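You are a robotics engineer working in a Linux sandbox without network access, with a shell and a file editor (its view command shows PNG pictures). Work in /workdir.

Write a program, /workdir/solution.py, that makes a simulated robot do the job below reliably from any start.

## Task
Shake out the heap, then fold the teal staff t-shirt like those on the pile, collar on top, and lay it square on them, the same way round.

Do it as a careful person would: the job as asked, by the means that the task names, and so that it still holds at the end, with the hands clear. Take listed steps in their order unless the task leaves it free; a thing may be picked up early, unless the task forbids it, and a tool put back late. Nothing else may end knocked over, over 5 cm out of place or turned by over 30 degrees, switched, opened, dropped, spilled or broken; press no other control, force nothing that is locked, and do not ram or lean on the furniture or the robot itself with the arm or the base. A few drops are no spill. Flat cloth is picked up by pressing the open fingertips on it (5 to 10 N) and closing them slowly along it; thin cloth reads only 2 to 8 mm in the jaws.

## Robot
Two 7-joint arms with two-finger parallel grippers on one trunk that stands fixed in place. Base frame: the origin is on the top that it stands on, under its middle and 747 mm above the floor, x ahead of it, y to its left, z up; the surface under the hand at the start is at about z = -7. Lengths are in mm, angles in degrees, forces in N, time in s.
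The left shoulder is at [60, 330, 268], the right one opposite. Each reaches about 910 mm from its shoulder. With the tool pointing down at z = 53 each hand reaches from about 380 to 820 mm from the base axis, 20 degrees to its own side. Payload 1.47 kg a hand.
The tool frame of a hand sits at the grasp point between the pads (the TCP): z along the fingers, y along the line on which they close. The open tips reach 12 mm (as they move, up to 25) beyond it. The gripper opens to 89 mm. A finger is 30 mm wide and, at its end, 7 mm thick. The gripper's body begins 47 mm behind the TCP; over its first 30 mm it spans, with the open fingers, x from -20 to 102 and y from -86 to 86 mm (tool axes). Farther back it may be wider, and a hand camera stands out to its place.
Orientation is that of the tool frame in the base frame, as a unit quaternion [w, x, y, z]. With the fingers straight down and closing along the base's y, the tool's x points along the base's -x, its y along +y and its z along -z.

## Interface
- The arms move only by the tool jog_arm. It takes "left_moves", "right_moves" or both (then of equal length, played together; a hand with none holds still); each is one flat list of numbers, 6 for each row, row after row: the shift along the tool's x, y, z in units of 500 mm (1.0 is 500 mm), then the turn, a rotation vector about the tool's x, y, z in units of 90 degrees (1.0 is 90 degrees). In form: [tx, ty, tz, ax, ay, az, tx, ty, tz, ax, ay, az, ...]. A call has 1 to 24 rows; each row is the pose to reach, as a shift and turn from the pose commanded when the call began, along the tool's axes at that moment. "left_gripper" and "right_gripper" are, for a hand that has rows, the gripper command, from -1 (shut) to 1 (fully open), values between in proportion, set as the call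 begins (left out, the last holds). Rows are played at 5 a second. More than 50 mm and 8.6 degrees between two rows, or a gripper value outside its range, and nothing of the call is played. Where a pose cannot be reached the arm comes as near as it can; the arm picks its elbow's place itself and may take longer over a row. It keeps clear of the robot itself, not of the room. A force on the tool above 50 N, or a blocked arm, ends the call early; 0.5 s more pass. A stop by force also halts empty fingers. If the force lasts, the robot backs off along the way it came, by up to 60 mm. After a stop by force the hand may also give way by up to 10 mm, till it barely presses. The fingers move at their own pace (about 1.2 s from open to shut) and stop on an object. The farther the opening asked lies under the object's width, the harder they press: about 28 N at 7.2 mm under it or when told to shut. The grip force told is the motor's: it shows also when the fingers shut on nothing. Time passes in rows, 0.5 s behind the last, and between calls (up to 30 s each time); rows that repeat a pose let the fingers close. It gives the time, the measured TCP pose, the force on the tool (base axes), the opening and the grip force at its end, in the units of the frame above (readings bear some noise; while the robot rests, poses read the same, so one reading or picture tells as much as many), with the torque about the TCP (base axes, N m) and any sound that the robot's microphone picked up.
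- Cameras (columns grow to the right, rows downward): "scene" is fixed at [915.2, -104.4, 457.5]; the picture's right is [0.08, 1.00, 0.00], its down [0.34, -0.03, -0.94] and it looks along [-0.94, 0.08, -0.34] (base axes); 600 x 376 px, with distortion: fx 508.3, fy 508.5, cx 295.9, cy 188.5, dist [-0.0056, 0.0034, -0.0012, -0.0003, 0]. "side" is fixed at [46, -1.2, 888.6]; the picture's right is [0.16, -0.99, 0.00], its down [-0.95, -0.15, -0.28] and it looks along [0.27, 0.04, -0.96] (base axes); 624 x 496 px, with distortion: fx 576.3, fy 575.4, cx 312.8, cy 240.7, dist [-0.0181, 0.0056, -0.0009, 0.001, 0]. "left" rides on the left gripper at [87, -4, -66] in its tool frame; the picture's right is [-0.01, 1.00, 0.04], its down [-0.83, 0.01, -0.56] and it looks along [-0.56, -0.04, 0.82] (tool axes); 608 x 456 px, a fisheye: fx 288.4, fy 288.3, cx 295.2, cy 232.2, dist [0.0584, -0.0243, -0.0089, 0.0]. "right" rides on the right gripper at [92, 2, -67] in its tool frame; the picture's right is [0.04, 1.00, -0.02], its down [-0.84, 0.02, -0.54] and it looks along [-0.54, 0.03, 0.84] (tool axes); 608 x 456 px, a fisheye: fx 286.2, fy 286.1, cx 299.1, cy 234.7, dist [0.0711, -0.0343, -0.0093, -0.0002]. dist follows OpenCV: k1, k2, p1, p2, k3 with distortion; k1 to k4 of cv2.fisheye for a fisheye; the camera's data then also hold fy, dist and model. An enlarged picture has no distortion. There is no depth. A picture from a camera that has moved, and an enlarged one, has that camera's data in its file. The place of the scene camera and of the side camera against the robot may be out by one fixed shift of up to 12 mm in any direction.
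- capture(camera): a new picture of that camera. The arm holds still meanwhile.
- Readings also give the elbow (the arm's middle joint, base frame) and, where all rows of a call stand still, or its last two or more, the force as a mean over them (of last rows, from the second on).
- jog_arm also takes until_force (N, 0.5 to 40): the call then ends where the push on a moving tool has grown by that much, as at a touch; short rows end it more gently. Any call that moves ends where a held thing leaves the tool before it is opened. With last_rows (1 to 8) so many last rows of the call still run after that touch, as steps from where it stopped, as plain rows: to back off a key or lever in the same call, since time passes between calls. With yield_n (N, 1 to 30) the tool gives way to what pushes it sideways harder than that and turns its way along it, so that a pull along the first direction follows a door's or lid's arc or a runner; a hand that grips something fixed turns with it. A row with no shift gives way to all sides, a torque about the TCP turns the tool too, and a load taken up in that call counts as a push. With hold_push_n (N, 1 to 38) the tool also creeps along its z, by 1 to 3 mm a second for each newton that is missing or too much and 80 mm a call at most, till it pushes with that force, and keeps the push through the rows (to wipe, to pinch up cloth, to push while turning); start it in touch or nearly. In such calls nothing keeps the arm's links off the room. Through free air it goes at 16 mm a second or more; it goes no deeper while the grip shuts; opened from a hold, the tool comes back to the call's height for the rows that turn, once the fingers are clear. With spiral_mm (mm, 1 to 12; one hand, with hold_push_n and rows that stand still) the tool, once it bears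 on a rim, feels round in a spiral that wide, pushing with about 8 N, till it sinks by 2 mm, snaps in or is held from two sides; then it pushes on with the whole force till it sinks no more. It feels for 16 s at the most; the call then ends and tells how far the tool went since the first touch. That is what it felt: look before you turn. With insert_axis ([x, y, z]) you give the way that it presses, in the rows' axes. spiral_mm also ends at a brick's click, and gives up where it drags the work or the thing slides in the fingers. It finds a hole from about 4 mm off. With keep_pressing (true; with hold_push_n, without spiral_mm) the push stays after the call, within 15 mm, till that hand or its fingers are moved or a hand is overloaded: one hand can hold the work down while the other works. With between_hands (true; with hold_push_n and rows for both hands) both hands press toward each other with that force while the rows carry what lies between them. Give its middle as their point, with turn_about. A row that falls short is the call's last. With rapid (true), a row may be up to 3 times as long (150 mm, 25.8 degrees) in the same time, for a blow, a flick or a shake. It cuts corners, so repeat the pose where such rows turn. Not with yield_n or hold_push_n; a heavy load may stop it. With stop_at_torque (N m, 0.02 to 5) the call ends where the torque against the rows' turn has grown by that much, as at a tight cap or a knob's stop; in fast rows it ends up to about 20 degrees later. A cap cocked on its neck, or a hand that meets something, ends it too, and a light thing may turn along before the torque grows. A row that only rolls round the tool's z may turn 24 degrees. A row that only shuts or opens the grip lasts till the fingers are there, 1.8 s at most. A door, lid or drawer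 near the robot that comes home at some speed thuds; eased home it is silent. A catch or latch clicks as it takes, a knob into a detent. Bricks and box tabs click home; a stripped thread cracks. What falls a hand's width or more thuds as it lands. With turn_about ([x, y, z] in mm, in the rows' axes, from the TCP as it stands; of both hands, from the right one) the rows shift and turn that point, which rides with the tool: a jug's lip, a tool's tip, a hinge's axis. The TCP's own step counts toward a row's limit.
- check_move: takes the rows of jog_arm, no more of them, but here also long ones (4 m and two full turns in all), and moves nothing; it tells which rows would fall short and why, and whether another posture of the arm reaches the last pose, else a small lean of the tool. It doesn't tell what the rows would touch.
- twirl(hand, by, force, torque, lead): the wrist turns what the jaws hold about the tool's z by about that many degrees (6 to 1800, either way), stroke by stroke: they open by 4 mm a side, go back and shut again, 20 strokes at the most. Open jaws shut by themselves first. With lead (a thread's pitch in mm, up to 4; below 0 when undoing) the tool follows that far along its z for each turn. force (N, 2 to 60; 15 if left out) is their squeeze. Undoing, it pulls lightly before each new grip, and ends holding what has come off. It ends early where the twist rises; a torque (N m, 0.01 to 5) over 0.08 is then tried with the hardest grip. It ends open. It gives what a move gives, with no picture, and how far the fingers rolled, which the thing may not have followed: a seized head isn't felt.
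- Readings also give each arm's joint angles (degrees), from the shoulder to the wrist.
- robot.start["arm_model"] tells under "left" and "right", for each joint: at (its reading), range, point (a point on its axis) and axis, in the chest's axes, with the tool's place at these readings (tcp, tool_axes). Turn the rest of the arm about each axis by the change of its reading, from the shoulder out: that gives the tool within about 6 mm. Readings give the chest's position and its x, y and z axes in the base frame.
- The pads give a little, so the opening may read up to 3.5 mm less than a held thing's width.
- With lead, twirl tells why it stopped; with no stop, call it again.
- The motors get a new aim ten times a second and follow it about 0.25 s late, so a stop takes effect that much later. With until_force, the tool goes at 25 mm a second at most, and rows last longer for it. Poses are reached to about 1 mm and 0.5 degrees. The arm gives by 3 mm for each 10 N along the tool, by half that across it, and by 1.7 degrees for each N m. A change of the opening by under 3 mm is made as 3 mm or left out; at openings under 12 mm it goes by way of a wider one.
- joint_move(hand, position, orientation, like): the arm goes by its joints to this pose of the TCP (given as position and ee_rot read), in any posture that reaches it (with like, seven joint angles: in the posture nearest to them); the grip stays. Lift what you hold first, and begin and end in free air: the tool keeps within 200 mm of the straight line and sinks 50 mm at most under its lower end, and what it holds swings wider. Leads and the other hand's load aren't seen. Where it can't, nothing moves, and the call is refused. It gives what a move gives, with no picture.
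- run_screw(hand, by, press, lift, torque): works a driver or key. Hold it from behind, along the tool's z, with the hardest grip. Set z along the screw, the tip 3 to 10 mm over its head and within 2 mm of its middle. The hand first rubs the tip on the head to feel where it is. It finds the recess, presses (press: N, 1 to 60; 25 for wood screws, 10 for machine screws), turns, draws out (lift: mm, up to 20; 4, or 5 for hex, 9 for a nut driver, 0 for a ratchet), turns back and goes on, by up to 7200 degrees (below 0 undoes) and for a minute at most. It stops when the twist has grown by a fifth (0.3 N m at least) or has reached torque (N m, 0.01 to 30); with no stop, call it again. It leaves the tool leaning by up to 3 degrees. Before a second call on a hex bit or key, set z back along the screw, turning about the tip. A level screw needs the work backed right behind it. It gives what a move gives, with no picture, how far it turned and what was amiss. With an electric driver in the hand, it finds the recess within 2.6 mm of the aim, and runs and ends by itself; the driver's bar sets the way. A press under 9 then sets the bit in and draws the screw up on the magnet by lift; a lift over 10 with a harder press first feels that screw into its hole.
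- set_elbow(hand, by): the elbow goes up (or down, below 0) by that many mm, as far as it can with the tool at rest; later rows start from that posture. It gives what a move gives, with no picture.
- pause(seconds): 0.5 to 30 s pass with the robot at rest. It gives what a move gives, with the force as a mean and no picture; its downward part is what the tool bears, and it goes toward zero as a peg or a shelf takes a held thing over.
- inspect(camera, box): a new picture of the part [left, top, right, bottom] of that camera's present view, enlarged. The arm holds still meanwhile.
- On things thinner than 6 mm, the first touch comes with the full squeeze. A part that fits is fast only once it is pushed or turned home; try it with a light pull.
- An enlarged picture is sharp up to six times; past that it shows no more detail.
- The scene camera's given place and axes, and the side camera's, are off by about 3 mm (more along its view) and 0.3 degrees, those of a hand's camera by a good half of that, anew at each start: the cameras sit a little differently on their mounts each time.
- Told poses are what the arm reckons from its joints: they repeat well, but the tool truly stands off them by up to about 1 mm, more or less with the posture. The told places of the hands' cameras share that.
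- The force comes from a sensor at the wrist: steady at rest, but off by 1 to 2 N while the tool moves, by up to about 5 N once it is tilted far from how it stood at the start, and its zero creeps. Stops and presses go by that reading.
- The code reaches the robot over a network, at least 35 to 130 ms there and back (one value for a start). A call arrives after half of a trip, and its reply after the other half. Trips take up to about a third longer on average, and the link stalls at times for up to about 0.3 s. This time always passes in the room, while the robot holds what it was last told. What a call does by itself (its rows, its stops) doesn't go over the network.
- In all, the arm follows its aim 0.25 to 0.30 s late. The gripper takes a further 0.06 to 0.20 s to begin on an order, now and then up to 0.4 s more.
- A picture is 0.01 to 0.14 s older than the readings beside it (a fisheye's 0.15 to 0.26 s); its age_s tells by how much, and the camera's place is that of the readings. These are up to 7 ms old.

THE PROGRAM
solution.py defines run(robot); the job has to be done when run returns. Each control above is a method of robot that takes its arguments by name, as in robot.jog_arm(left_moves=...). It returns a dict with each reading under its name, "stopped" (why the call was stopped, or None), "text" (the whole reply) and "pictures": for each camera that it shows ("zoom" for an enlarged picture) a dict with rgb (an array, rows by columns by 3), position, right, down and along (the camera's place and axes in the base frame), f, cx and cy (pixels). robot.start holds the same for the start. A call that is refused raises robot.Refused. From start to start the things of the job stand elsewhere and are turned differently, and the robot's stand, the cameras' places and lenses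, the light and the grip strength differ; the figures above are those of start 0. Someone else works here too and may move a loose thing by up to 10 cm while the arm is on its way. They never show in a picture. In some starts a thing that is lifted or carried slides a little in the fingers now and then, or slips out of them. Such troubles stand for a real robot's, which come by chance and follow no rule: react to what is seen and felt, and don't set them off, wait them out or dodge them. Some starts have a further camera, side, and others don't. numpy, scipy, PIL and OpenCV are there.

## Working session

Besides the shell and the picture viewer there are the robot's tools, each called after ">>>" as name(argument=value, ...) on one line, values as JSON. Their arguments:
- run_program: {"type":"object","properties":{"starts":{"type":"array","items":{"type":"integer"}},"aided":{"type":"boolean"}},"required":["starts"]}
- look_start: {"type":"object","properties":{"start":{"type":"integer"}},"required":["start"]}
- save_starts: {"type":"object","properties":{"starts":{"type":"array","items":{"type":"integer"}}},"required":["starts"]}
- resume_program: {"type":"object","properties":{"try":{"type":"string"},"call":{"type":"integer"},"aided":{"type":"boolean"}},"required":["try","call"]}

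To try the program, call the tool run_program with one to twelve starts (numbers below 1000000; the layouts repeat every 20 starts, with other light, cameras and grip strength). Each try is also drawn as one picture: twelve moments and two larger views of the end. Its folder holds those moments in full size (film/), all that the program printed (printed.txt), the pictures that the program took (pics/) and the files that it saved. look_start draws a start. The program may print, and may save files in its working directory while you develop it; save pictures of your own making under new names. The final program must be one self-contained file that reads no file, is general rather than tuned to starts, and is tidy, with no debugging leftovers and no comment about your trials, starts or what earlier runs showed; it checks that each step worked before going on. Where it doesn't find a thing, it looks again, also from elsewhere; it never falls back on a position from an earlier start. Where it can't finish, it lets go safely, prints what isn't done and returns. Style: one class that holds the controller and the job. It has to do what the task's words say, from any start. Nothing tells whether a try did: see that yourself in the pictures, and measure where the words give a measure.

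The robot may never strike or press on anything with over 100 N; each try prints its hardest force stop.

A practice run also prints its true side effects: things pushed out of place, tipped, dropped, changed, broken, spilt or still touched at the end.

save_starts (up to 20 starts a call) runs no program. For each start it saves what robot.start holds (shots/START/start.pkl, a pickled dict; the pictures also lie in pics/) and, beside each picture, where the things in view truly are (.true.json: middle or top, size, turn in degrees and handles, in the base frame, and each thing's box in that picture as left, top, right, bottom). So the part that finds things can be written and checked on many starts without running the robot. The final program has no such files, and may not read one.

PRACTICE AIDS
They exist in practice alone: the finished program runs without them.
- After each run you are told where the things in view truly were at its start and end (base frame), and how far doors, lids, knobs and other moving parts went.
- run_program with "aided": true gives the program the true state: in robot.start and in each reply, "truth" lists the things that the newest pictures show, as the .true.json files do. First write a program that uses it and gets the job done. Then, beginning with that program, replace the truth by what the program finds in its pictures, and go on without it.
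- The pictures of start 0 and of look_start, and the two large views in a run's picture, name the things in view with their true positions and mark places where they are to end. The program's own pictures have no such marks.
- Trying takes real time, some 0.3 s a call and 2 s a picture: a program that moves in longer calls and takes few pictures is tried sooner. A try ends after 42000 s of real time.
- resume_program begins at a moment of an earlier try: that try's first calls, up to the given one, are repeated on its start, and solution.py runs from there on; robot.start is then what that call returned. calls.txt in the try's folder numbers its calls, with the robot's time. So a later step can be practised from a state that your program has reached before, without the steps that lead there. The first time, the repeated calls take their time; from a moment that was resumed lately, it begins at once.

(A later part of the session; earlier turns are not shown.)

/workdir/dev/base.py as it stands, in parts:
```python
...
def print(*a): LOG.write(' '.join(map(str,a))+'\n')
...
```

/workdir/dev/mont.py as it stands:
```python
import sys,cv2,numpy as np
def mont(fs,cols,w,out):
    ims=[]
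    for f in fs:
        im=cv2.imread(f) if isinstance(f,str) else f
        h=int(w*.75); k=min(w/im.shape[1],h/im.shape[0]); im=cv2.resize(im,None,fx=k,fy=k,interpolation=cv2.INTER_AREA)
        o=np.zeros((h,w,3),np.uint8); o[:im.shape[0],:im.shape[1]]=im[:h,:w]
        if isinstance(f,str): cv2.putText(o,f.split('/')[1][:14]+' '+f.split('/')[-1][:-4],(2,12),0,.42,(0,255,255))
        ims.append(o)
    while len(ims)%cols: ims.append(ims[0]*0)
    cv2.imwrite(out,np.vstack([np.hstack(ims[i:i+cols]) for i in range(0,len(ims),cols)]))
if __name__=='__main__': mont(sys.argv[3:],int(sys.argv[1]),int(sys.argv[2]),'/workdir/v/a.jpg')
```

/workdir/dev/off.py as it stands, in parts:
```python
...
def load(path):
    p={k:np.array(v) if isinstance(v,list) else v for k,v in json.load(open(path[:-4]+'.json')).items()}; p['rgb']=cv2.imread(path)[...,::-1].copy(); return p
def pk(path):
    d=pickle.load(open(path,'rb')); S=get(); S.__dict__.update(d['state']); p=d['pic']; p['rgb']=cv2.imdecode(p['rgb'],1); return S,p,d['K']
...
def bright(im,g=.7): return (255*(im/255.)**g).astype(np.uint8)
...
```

View /workdir/v/a.jpg

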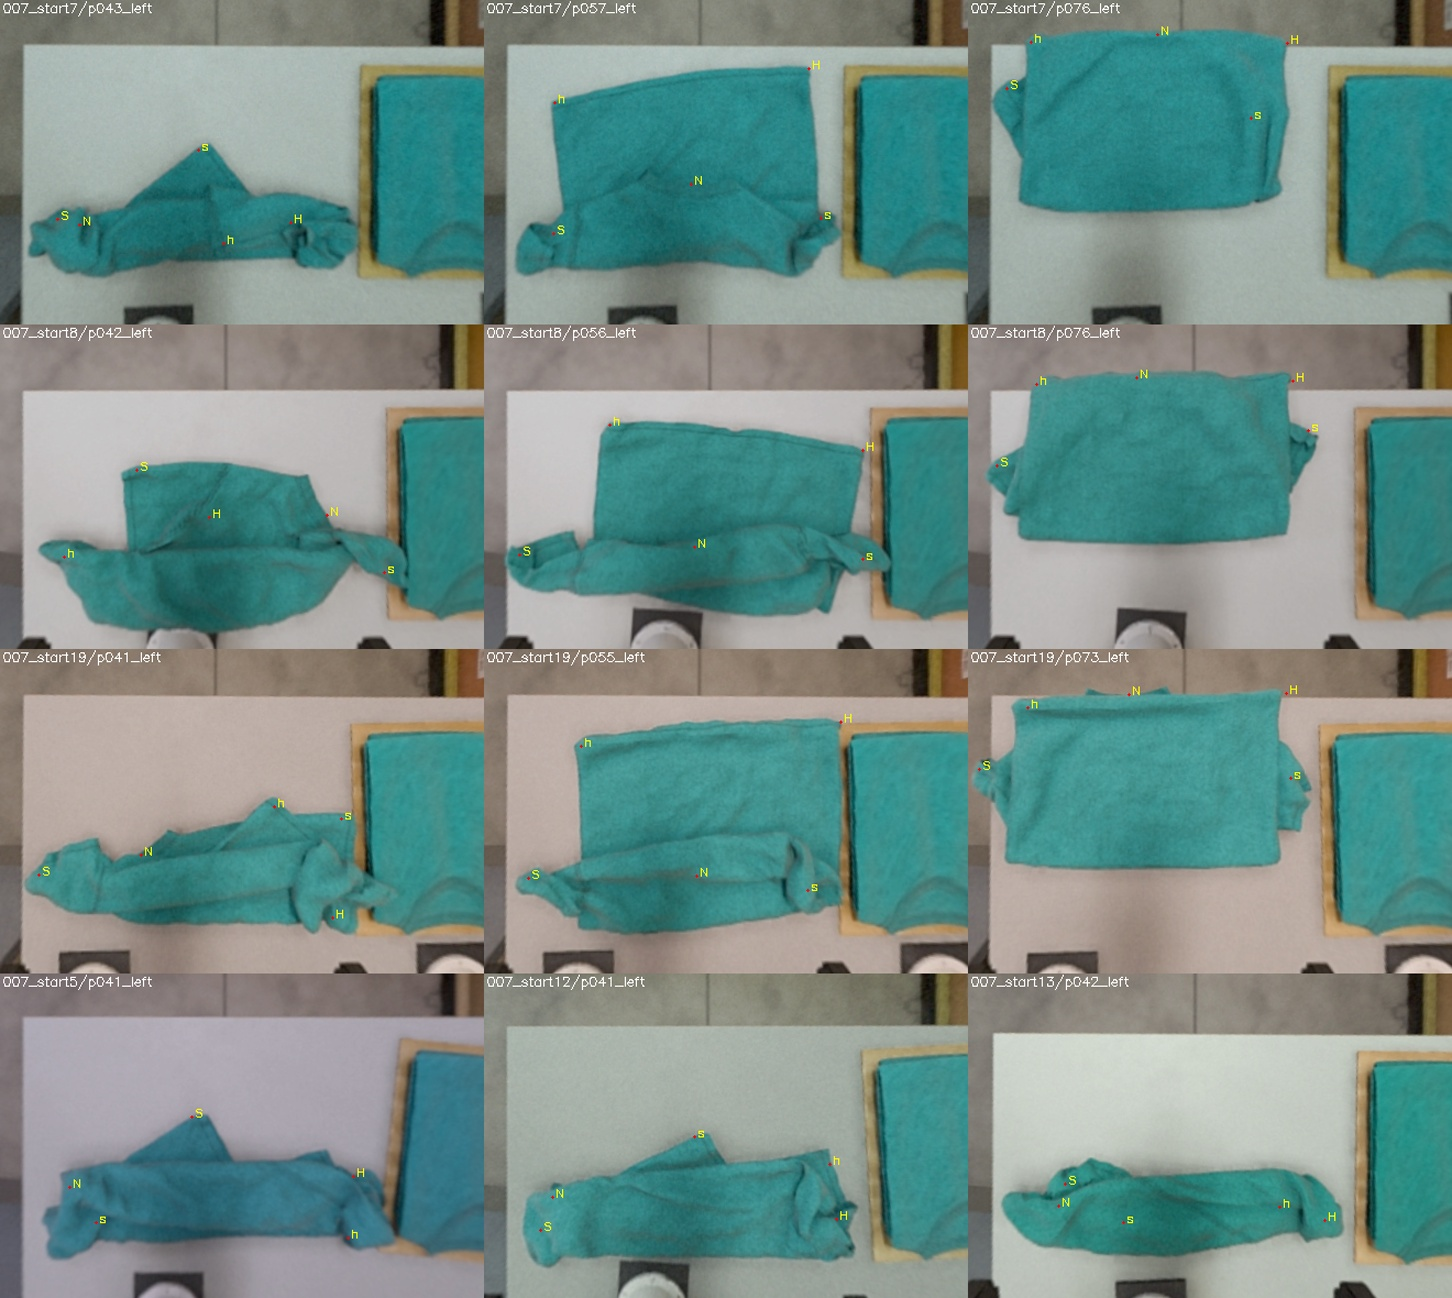

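```bash
cd /workdir && for n in 12 13; do grep -E 'pinched|pressed' runs/007_start$n/log.txt | tail -2; done; for n in 8 19; do grep -E 'HHSSN' runs/007_start$n/log.txt | tail -4; grep -E 'pinched|stretched|length' runs/007_start$n/log.txt | cut -c1-150; done; python - <<'E'
import json,glob,numpy as np
for n in range(20):
    th=[t for f in glob.glob(f'/workdir/shots/{n}/pics/*.true.json') for t in json.load(open(f))['things']]
    p=max([t for t in th if 'folded' in t['name']],key=lambda t:t['top_z'])
    if n==0: print(p); print([t for t in th if 'staff' in t['name']][0])
    print(n,np.round(p['corners'])[:,:2].astype(int).tolist(),p.get('size'))
E
sed -n '58,62p' runs/007_start7/calls.txt | cut -c1-400
```

```text
[#43 1950s t=100] pressed L[228,509,36] F[-0.3,-0.2,1.9] o55.9 R[368,253,25] F[0.1,-0.3,1.3] o55.7
[#44 2116s t=106] pinched L[228,510,33] F[-0.6,0.3,6.9] o7.6 R[368,254,28] F[-0.1,-0.5,5.9] o4.4
[#44 1898s t=108] pressed L[301,475,44] F[0.3,0.2,1.7] o56.1 R[243,367,35] F[-0.1,-0.0,2.6] o56.1
[#45 2029s t=111] pinched L[302,475,37] F[0.2,-0.7,6.1] o6.1 R[244,369,37] F[0.8,-0.4,5.9] o10.1
   HHSSN [[461,-36,11],[506,425,0],[270,588,30],[261,-35,39],[285,271,17]] 0.47 78
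   HHSSN [[553,62,694],[537,544,715],[548,582,194],[568,41,182],[523,350,68]] 0.13 726
   HHSSN [[253,43,321],[245,528,328],[428,599,4],[472,36,12],[604,348,-23]] 0.47 366
   HHSSN [[587,62,-9],[580,528,-47],[433,599,2],[496,34,8],[593,347,-51]] 0.45 45
570.0 614.0 -47.94759612950861 [ 0.  0. -1.] {'middle': array([ 353., -206.]), 'angle': np.float64(1.2392883303826272), 'length': np.float64(335.70633
[#11 195s t=24] pinched L[335,110,26] F[-0.8,0.3,7.0] o6.8 R[450,-206,490] F[-0.1,-0.4,0.0] o88.8
[#15 422s t=32] length 728.5 L[423,61,916] F[1.7,-0.4,-1.4] o6.4 R[470,-268,260] F[0.5,-0.0,0.2] o88.8
[#20 834s t=45] pinched L[437,382,502] F[0.2,0.2,-0.9] o6.4 R[404,162,26] F[-0.8,0.2,5.8] o6.0
[#25 1046s t=54] length 681.7 L[559,440,200] F[0.3,0.2,0.0] o88.4 R[403,192,836] F[1.7,0.1,-4.4] o5.6
[#30 1443s t=66] pinched L[341,226,27] F[0.4,1.4,6.1] o6.8 R[417,-132,458] F[-0.2,0.2,-0.4] o5.6
[#32 1676s t=74] stretched L[520,563,620] F[0.5,-1.6,-0.8] o6.4 R[520,-116,620] F[0.2,1.7,-1.1] o5.6
[#45 2366s t=102] pinched L[414,387,25] F[-1.0,-0.0,6.5] o4.0 R[246,-25,30] F[0.9,-0.3,6.1] o4.4
[#47 2532s t=108] stretched L[521,522,618] F[0.3,-3.7,-1.1] o3.6 R[519,-94,617] F[0.1,3.5,-1.0] o4.0
[#59 2876s t=132] pinched L[486,405,26] F[0.2,-0.5,6.2] o4.4 R[448,-12,26] F[-0.2,0.2,5.8] o3.2
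[#61 2972s t=138] stretched L[520,518,720] F[0.2,-2.5,-0.5] o4.0 R[518,48,718] F[0.4,1.8,-1.7] o2.8
   HHSSN [[555,-141,14],[511,330,0],[271,426,3],[250,-82,38],[277,120,8]] 0.51 71
   HHSSN [[536,-77,699],[543,412,698],[563,455,196],[537,-81,181],[536,214,86]] 0.09 725
   HHSSN [[286,-87,347],[267,405,327],[471,487,-8],[455,-80,0],[605,215,1]] 0.47 357
   HHSSN [[609,-71,-2],[583,397,0],[471,486,-9],[455,-80,0],[607,215,1]] 0.47 34
604.0 468.0 -126.01008591608587 [ 0.  0. -5.] {'middle': array([ 373., -286.]), 'angle': np.float64(2.4604348021866085), 'length': np.float64(335.2980
[#11 343s t=27] pinched L[365,-36,27] F[0.0,-0.8,5.8] o6.8 R[451,-286,490] F[0.0,0.0,-0.6] o88.7
[#15 562s t=34] length 724.8 L[425,-18,915] F[2.0,-1.0,-3.1] o6.8 R[471,-346,260] F[0.3,-0.2,-0.3] o88.7
[#20 999s t=51] pinched L[436,305,500] F[0.1,-0.3,-0.7] o6.8 R[509,70,29] F[-0.5,-0.4,6.8] o7.2
[#25 1152s t=59] length 750.0 L[560,318,199] F[-0.1,0.1,0.1] o88.4 R[405,147,875] F[0.9,1.5,-2.7] o5.9
[#30 1593s t=72] pinched L[468,71,27] F[-0.5,-0.9,4.9] o6.8 R[418,-177,526] F[-0.0,0.2,-1.3] o5.9
[#32 1822s t=80] stretched L[519,417,620] F[0.2,-2.2,-1.2] o6.5 R[520,-262,620] F[-0.2,2.5,-1.3] o5.2
[#44 2430s t=105] pinched L[283,415,28] F[-0.1,-0.3,6.3] o6.8 R[377,-94,26] F[-1.4,0.6,6.0] o3.2
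[#46 2613s t=112] stretched L[519,397,619] F[0.3,-2.8,-0.7] o5.2 R[519,-261,619] F[-0.1,3.3,-1.3] o3.2
[#58 2918s t=134] pinched L[495,305,26] F[-0.8,-0.9,6.0] o5.6 R[534,-115,27] F[-0.2,0.7,5.5] o4.0
[#60 3011s t=140] stretched L[519,395,718] F[0.2,-2.3,-1.1] o5.2 R[519,-62,718] F[-0.1,2.5,-1.4] o4.0
{'name': 'folded teal t-shirt', 'centre': [374.0, -372.0, 29.0], 'corners': [[247.0, -223.0, 32.0], [213.0, -481.0, 37.0], [526.0, -523.0, 30.0], [582.0, -280.0, 28.0]], 'top_z': 40.0, 'box': [469, 109, 640, 351]}
{'name': 'teal staff t-shirt', 'centre': [278.0, -43.0, 32.0], 'corners': [[360.0, 60.0, 12.0], [144.0, 6.0, 1.0], [231.0, -161.0, 4.0], [393.0, -73.0, 2.0]], 'top_z': 113.0, 'own_corners': [[282.0, 49.0, -5.0], [319.0, -49.0, -5.0], [163.0, 23.0, 7.0], [355.0, 30.0, -6.0]], 'lies_open': 0.13, 'neck': [271.0, -162.0, -2.0], 'box': [285, 185, 441, 338]}
0 [[247, -223], [213, -481], [526, -523], [582, -280]] None
1 [[527, -147], [187, -169], [213, -428], [504, -421]] None
2 [[524, -23], [193, -100], [262, -352], [547, -297]] None
3 [[517, -184], [177, -199], [198, -458], [514, -433]] None
4 [[520, -81], [180, -99], [203, -358], [518, -330]] None
5 [[236, -64], [212, -347], [502, -367], [550, -96]] None
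6 [[547, -92], [207, -105], [226, -364], [542, -341]] None
7 [[548, -64], [233, -50], [225, -333], [516, -337]] None
8 [[520, -25], [183, -76], [232, -332], [543, -273]] None
9 [[554, -294], [219, -352], [273, -607], [583, -541]] None
10 [[212, -81], [188, -340], [503, -370], [549, -124]] None
11 [[559, -112], [219, -121], [236, -381], [526, -385]] None
12 [[534, -34], [200, -100], [260, -353], [568, -281]] None
13 [[524, -72], [184, -79], [199, -339], [490, -345]] None
14 [[560, -143], [220, -118], [211, -378], [527, -390]] None
15 [[224, -82], [250, -341], [540, -335], [563, -61]] None
16 [[473, -28], [162, -167], [277, -401], [561, -262]] None
17 [[234, -103], [209, -385], [499, -406], [548, -136]] None
18 [[528, -107], [189, -128], [215, -387], [505, -381]] None
19 [[529, -156], [190, -184], [221, -443], [512, -431]] None
58 130.2 s jog_arm
59 132.8 s jog_arm
60 138.6 s jog_arm
61 141.9 s jog_arm
62 144.8 s jog_arm
```

```bash
cd /workdir && cat > dev/raw.py <<'E'
"""raw saved pictures: python dev/raw.py cols width files"""
from off import *
from mont import mont
ims=[]
for f in sys.argv[3:]:
    S,p,K=pk(f); im=bright(p['rgb'])[...,::-1].copy(); cv2.putText(im,f.replace('runs/','')[:-4],(2,14),0,.55,(0,255,255)); ims.append(im)
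mont(ims,int(sys.argv[1]),int(sys.argv[2]),'/workdir/v/a.jpg')
E
python dev/raw.py 3 480 runs/007_start7/p0{69_right,70_left,52_left}.pkl runs/007_start8/p0{69_right,70_left,74_scene}.pkl runs/007_start19/p0{66_right,67_left,71_scene}.pkl
```

```text
(no output)
```

View /workdir/v/a.jpg

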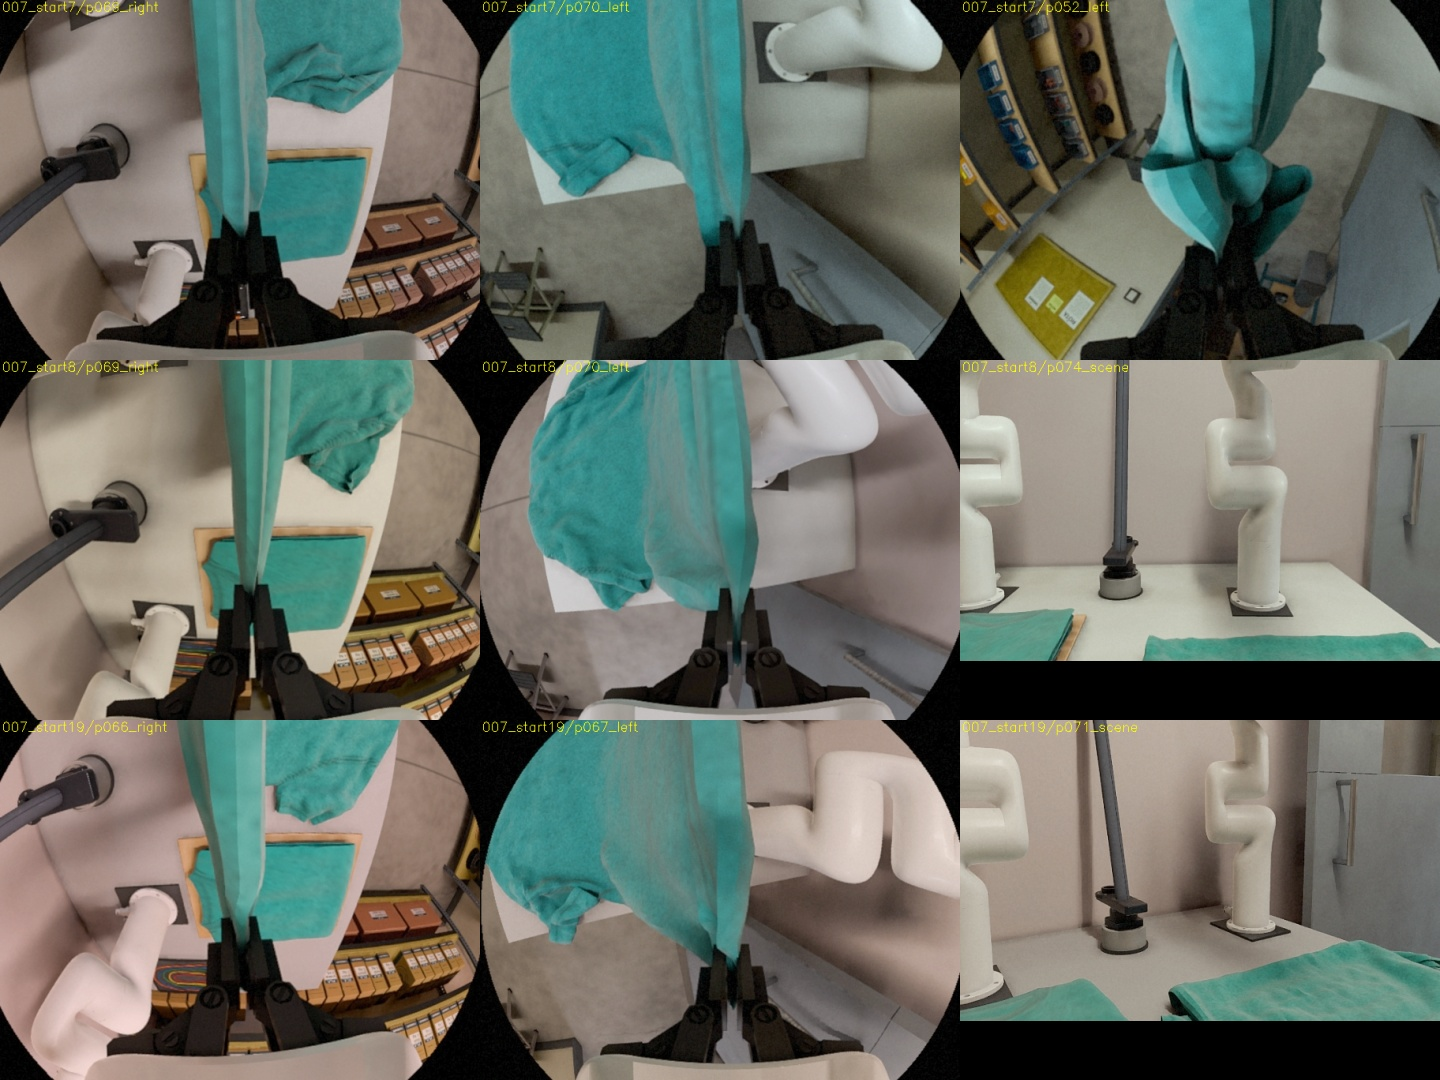

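```bash
cd /workdir && cat > solution.py <<'E'
import time
def run(robot):
    print(time.strftime('%H:%M:%S'), robot.start['time'], [k for k in robot.start if not k.startswith(('left','right'))])
E
```

```text
(no output)
```

>>> resume_program(try="007_start7", call=10, aided=true)

```text
start 7: the program ran to its end; ended at 22 s after 0 calls; force stops 0; side effects: staff tee is still touched; picture: runs/008_start7/film.png
truly, at the start (base frame, mm): teal staff t-shirt middle [248.0, 117.0, 42.0], its own corners (two of the hem, then the upper outer ends) [[252.0, 23.0, 2.0], [230.0, 128.0, 0.0], [369.0, 31.0, 10.0], [186.0, 51.0, -1.0]], the middle of its top edge [285.0, 224.0, 3.0], 12% lying open; folded teal t-shirt middle [362.0, -194.0, 34.0]; folded teal t-shirt middle [368.0, -200.0, 15.0]; shirt board middle [366.0, -198.0, 2.0], turned 87.0 degrees
truly, at the end (base frame, mm): teal staff t-shirt middle [248.0, 117.0, 42.0], its own corners (two of the hem, then the upper outer ends) [[252.0, 23.0, 2.0], [230.0, 128.0, 0.0], [370.0, 31.0, 5.0], [186.0, 51.0, -1.0]], the middle of its top edge [285.0, 224.0, 3.0], 12% lying open; folded teal t-shirt middle [362.0, -194.0, 34.0]; shirt board middle [366.0, -198.0, 2.0], turned 87.0 degrees; folded teal t-shirt middle [368.0, -200.0, 15.0]
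16:43:18 21.6 ['stopped', 'text', 'time', 'chest position', 'chest axes', 'truth', 'pictures', 'arm_model']
```

>>> resume_program(try="007_start8", call=10, aided=true)

```text
start 8: the program ran to its end; ended at 22 s after 0 calls; force stops 0; side effects: staff tee is still touched; picture: runs/009_start8/film.png
truly, at the start (base frame, mm): teal staff t-shirt middle [195.0, 172.0, 42.0], its own corners (two of the hem, then the upper outer ends) [[209.0, 80.0, 1.0], [176.0, 182.0, -1.0], [325.0, 101.0, 10.0], [140.0, 100.0, -1.0]], the middle of its top edge [219.0, 284.0, 2.0], 12% lying open; folded teal t-shirt middle [351.0, -177.0, 34.0]; folded teal t-shirt middle [358.0, -182.0, 15.0]; shirt board middle [356.0, -180.0, 2.0], turned 94.0 degrees
truly, at the end (base frame, mm): teal staff t-shirt middle [195.0, 172.0, 42.0], its own corners (two of the hem, then the upper outer ends) [[210.0, 80.0, 2.0], [176.0, 182.0, 0.0], [325.0, 101.0, 5.0], [140.0, 100.0, -1.0]], the middle of its top edge [219.0, 283.0, 2.0], 12% lying open; folded teal t-shirt middle [351.0, -177.0, 34.0]; shirt board middle [356.0, -180.0, 2.0], turned 94.0 degrees; folded teal t-shirt middle [358.0, -182.0, 15.0]
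16:50:43 21.6 ['stopped', 'text', 'time', 'chest position', 'chest axes', 'truth', 'pictures', 'arm_model']
```

>>> resume_program(try="007_start7", call=10, aided=true)

```text
start 7: the program ran to its end; ended at 22 s after 0 calls; force stops 0; side effects: staff tee is still touched; picture: runs/010_start7/film.png
truly, at the start (base frame, mm): teal staff t-shirt middle [248.0, 117.0, 42.0], its own corners (two of the hem, then the upper outer ends) [[252.0, 23.0, 2.0], [230.0, 128.0, 0.0], [369.0, 31.0, 10.0], [186.0, 51.0, -1.0]], the middle of its top edge [285.0, 224.0, 3.0], 12% lying open; folded teal t-shirt middle [362.0, -194.0, 34.0]; folded teal t-shirt middle [368.0, -200.0, 15.0]; shirt board middle [366.0, -198.0, 2.0], turned 87.0 degrees
truly, at the end (base frame, mm): teal staff t-shirt middle [248.0, 117.0, 42.0], its own corners (two of the hem, then the upper outer ends) [[252.0, 23.0, 2.0], [230.0, 128.0, 0.0], [370.0, 31.0, 5.0], [186.0, 51.0, -1.0]], the middle of its top edge [285.0, 224.0, 3.0], 12% lying open; folded teal t-shirt middle [362.0, -194.0, 34.0]; shirt board middle [366.0, -198.0, 2.0], turned 87.0 degrees; folded teal t-shirt middle [368.0, -200.0, 15.0]
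16:51:50 21.6 ['stopped', 'text', 'time', 'chest position', 'chest axes', 'truth', 'pictures', 'arm_model']
```

```bash
cd /workdir
cat dev/core.py dev/job1.py dev/hooks.py dev/e5.py > solution.py; python -c "
import pickle; s=pickle.load(open('shots/0/start.pkl','rb')); print(s['arm_model']['right']['range'], s['arm_model']['left']['range'])"; python dev/raw.py 4 360 runs/007_start{7,2,19,1}/p015_right.pkl runs/007_start{7,8,19,1}/p025_left.pkl runs/007_start{7,8,19,5}/p017_right.pkl runs/007_start{7,8,19,5}/p027_left.pkl
```

```text
[[-175.0, 175.0], [-116.0, 118.0], [-175.0, 175.0], [-3.0, 181.0], [-175.0, 175.0], [-95.0, 178.0], [-175.0, 175.0]] [[-175.0, 175.0], [-116.0, 118.0], [-175.0, 175.0], [-3.0, 181.0], [-175.0, 175.0], [-95.0, 178.0], [-175.0, 175.0]]
```

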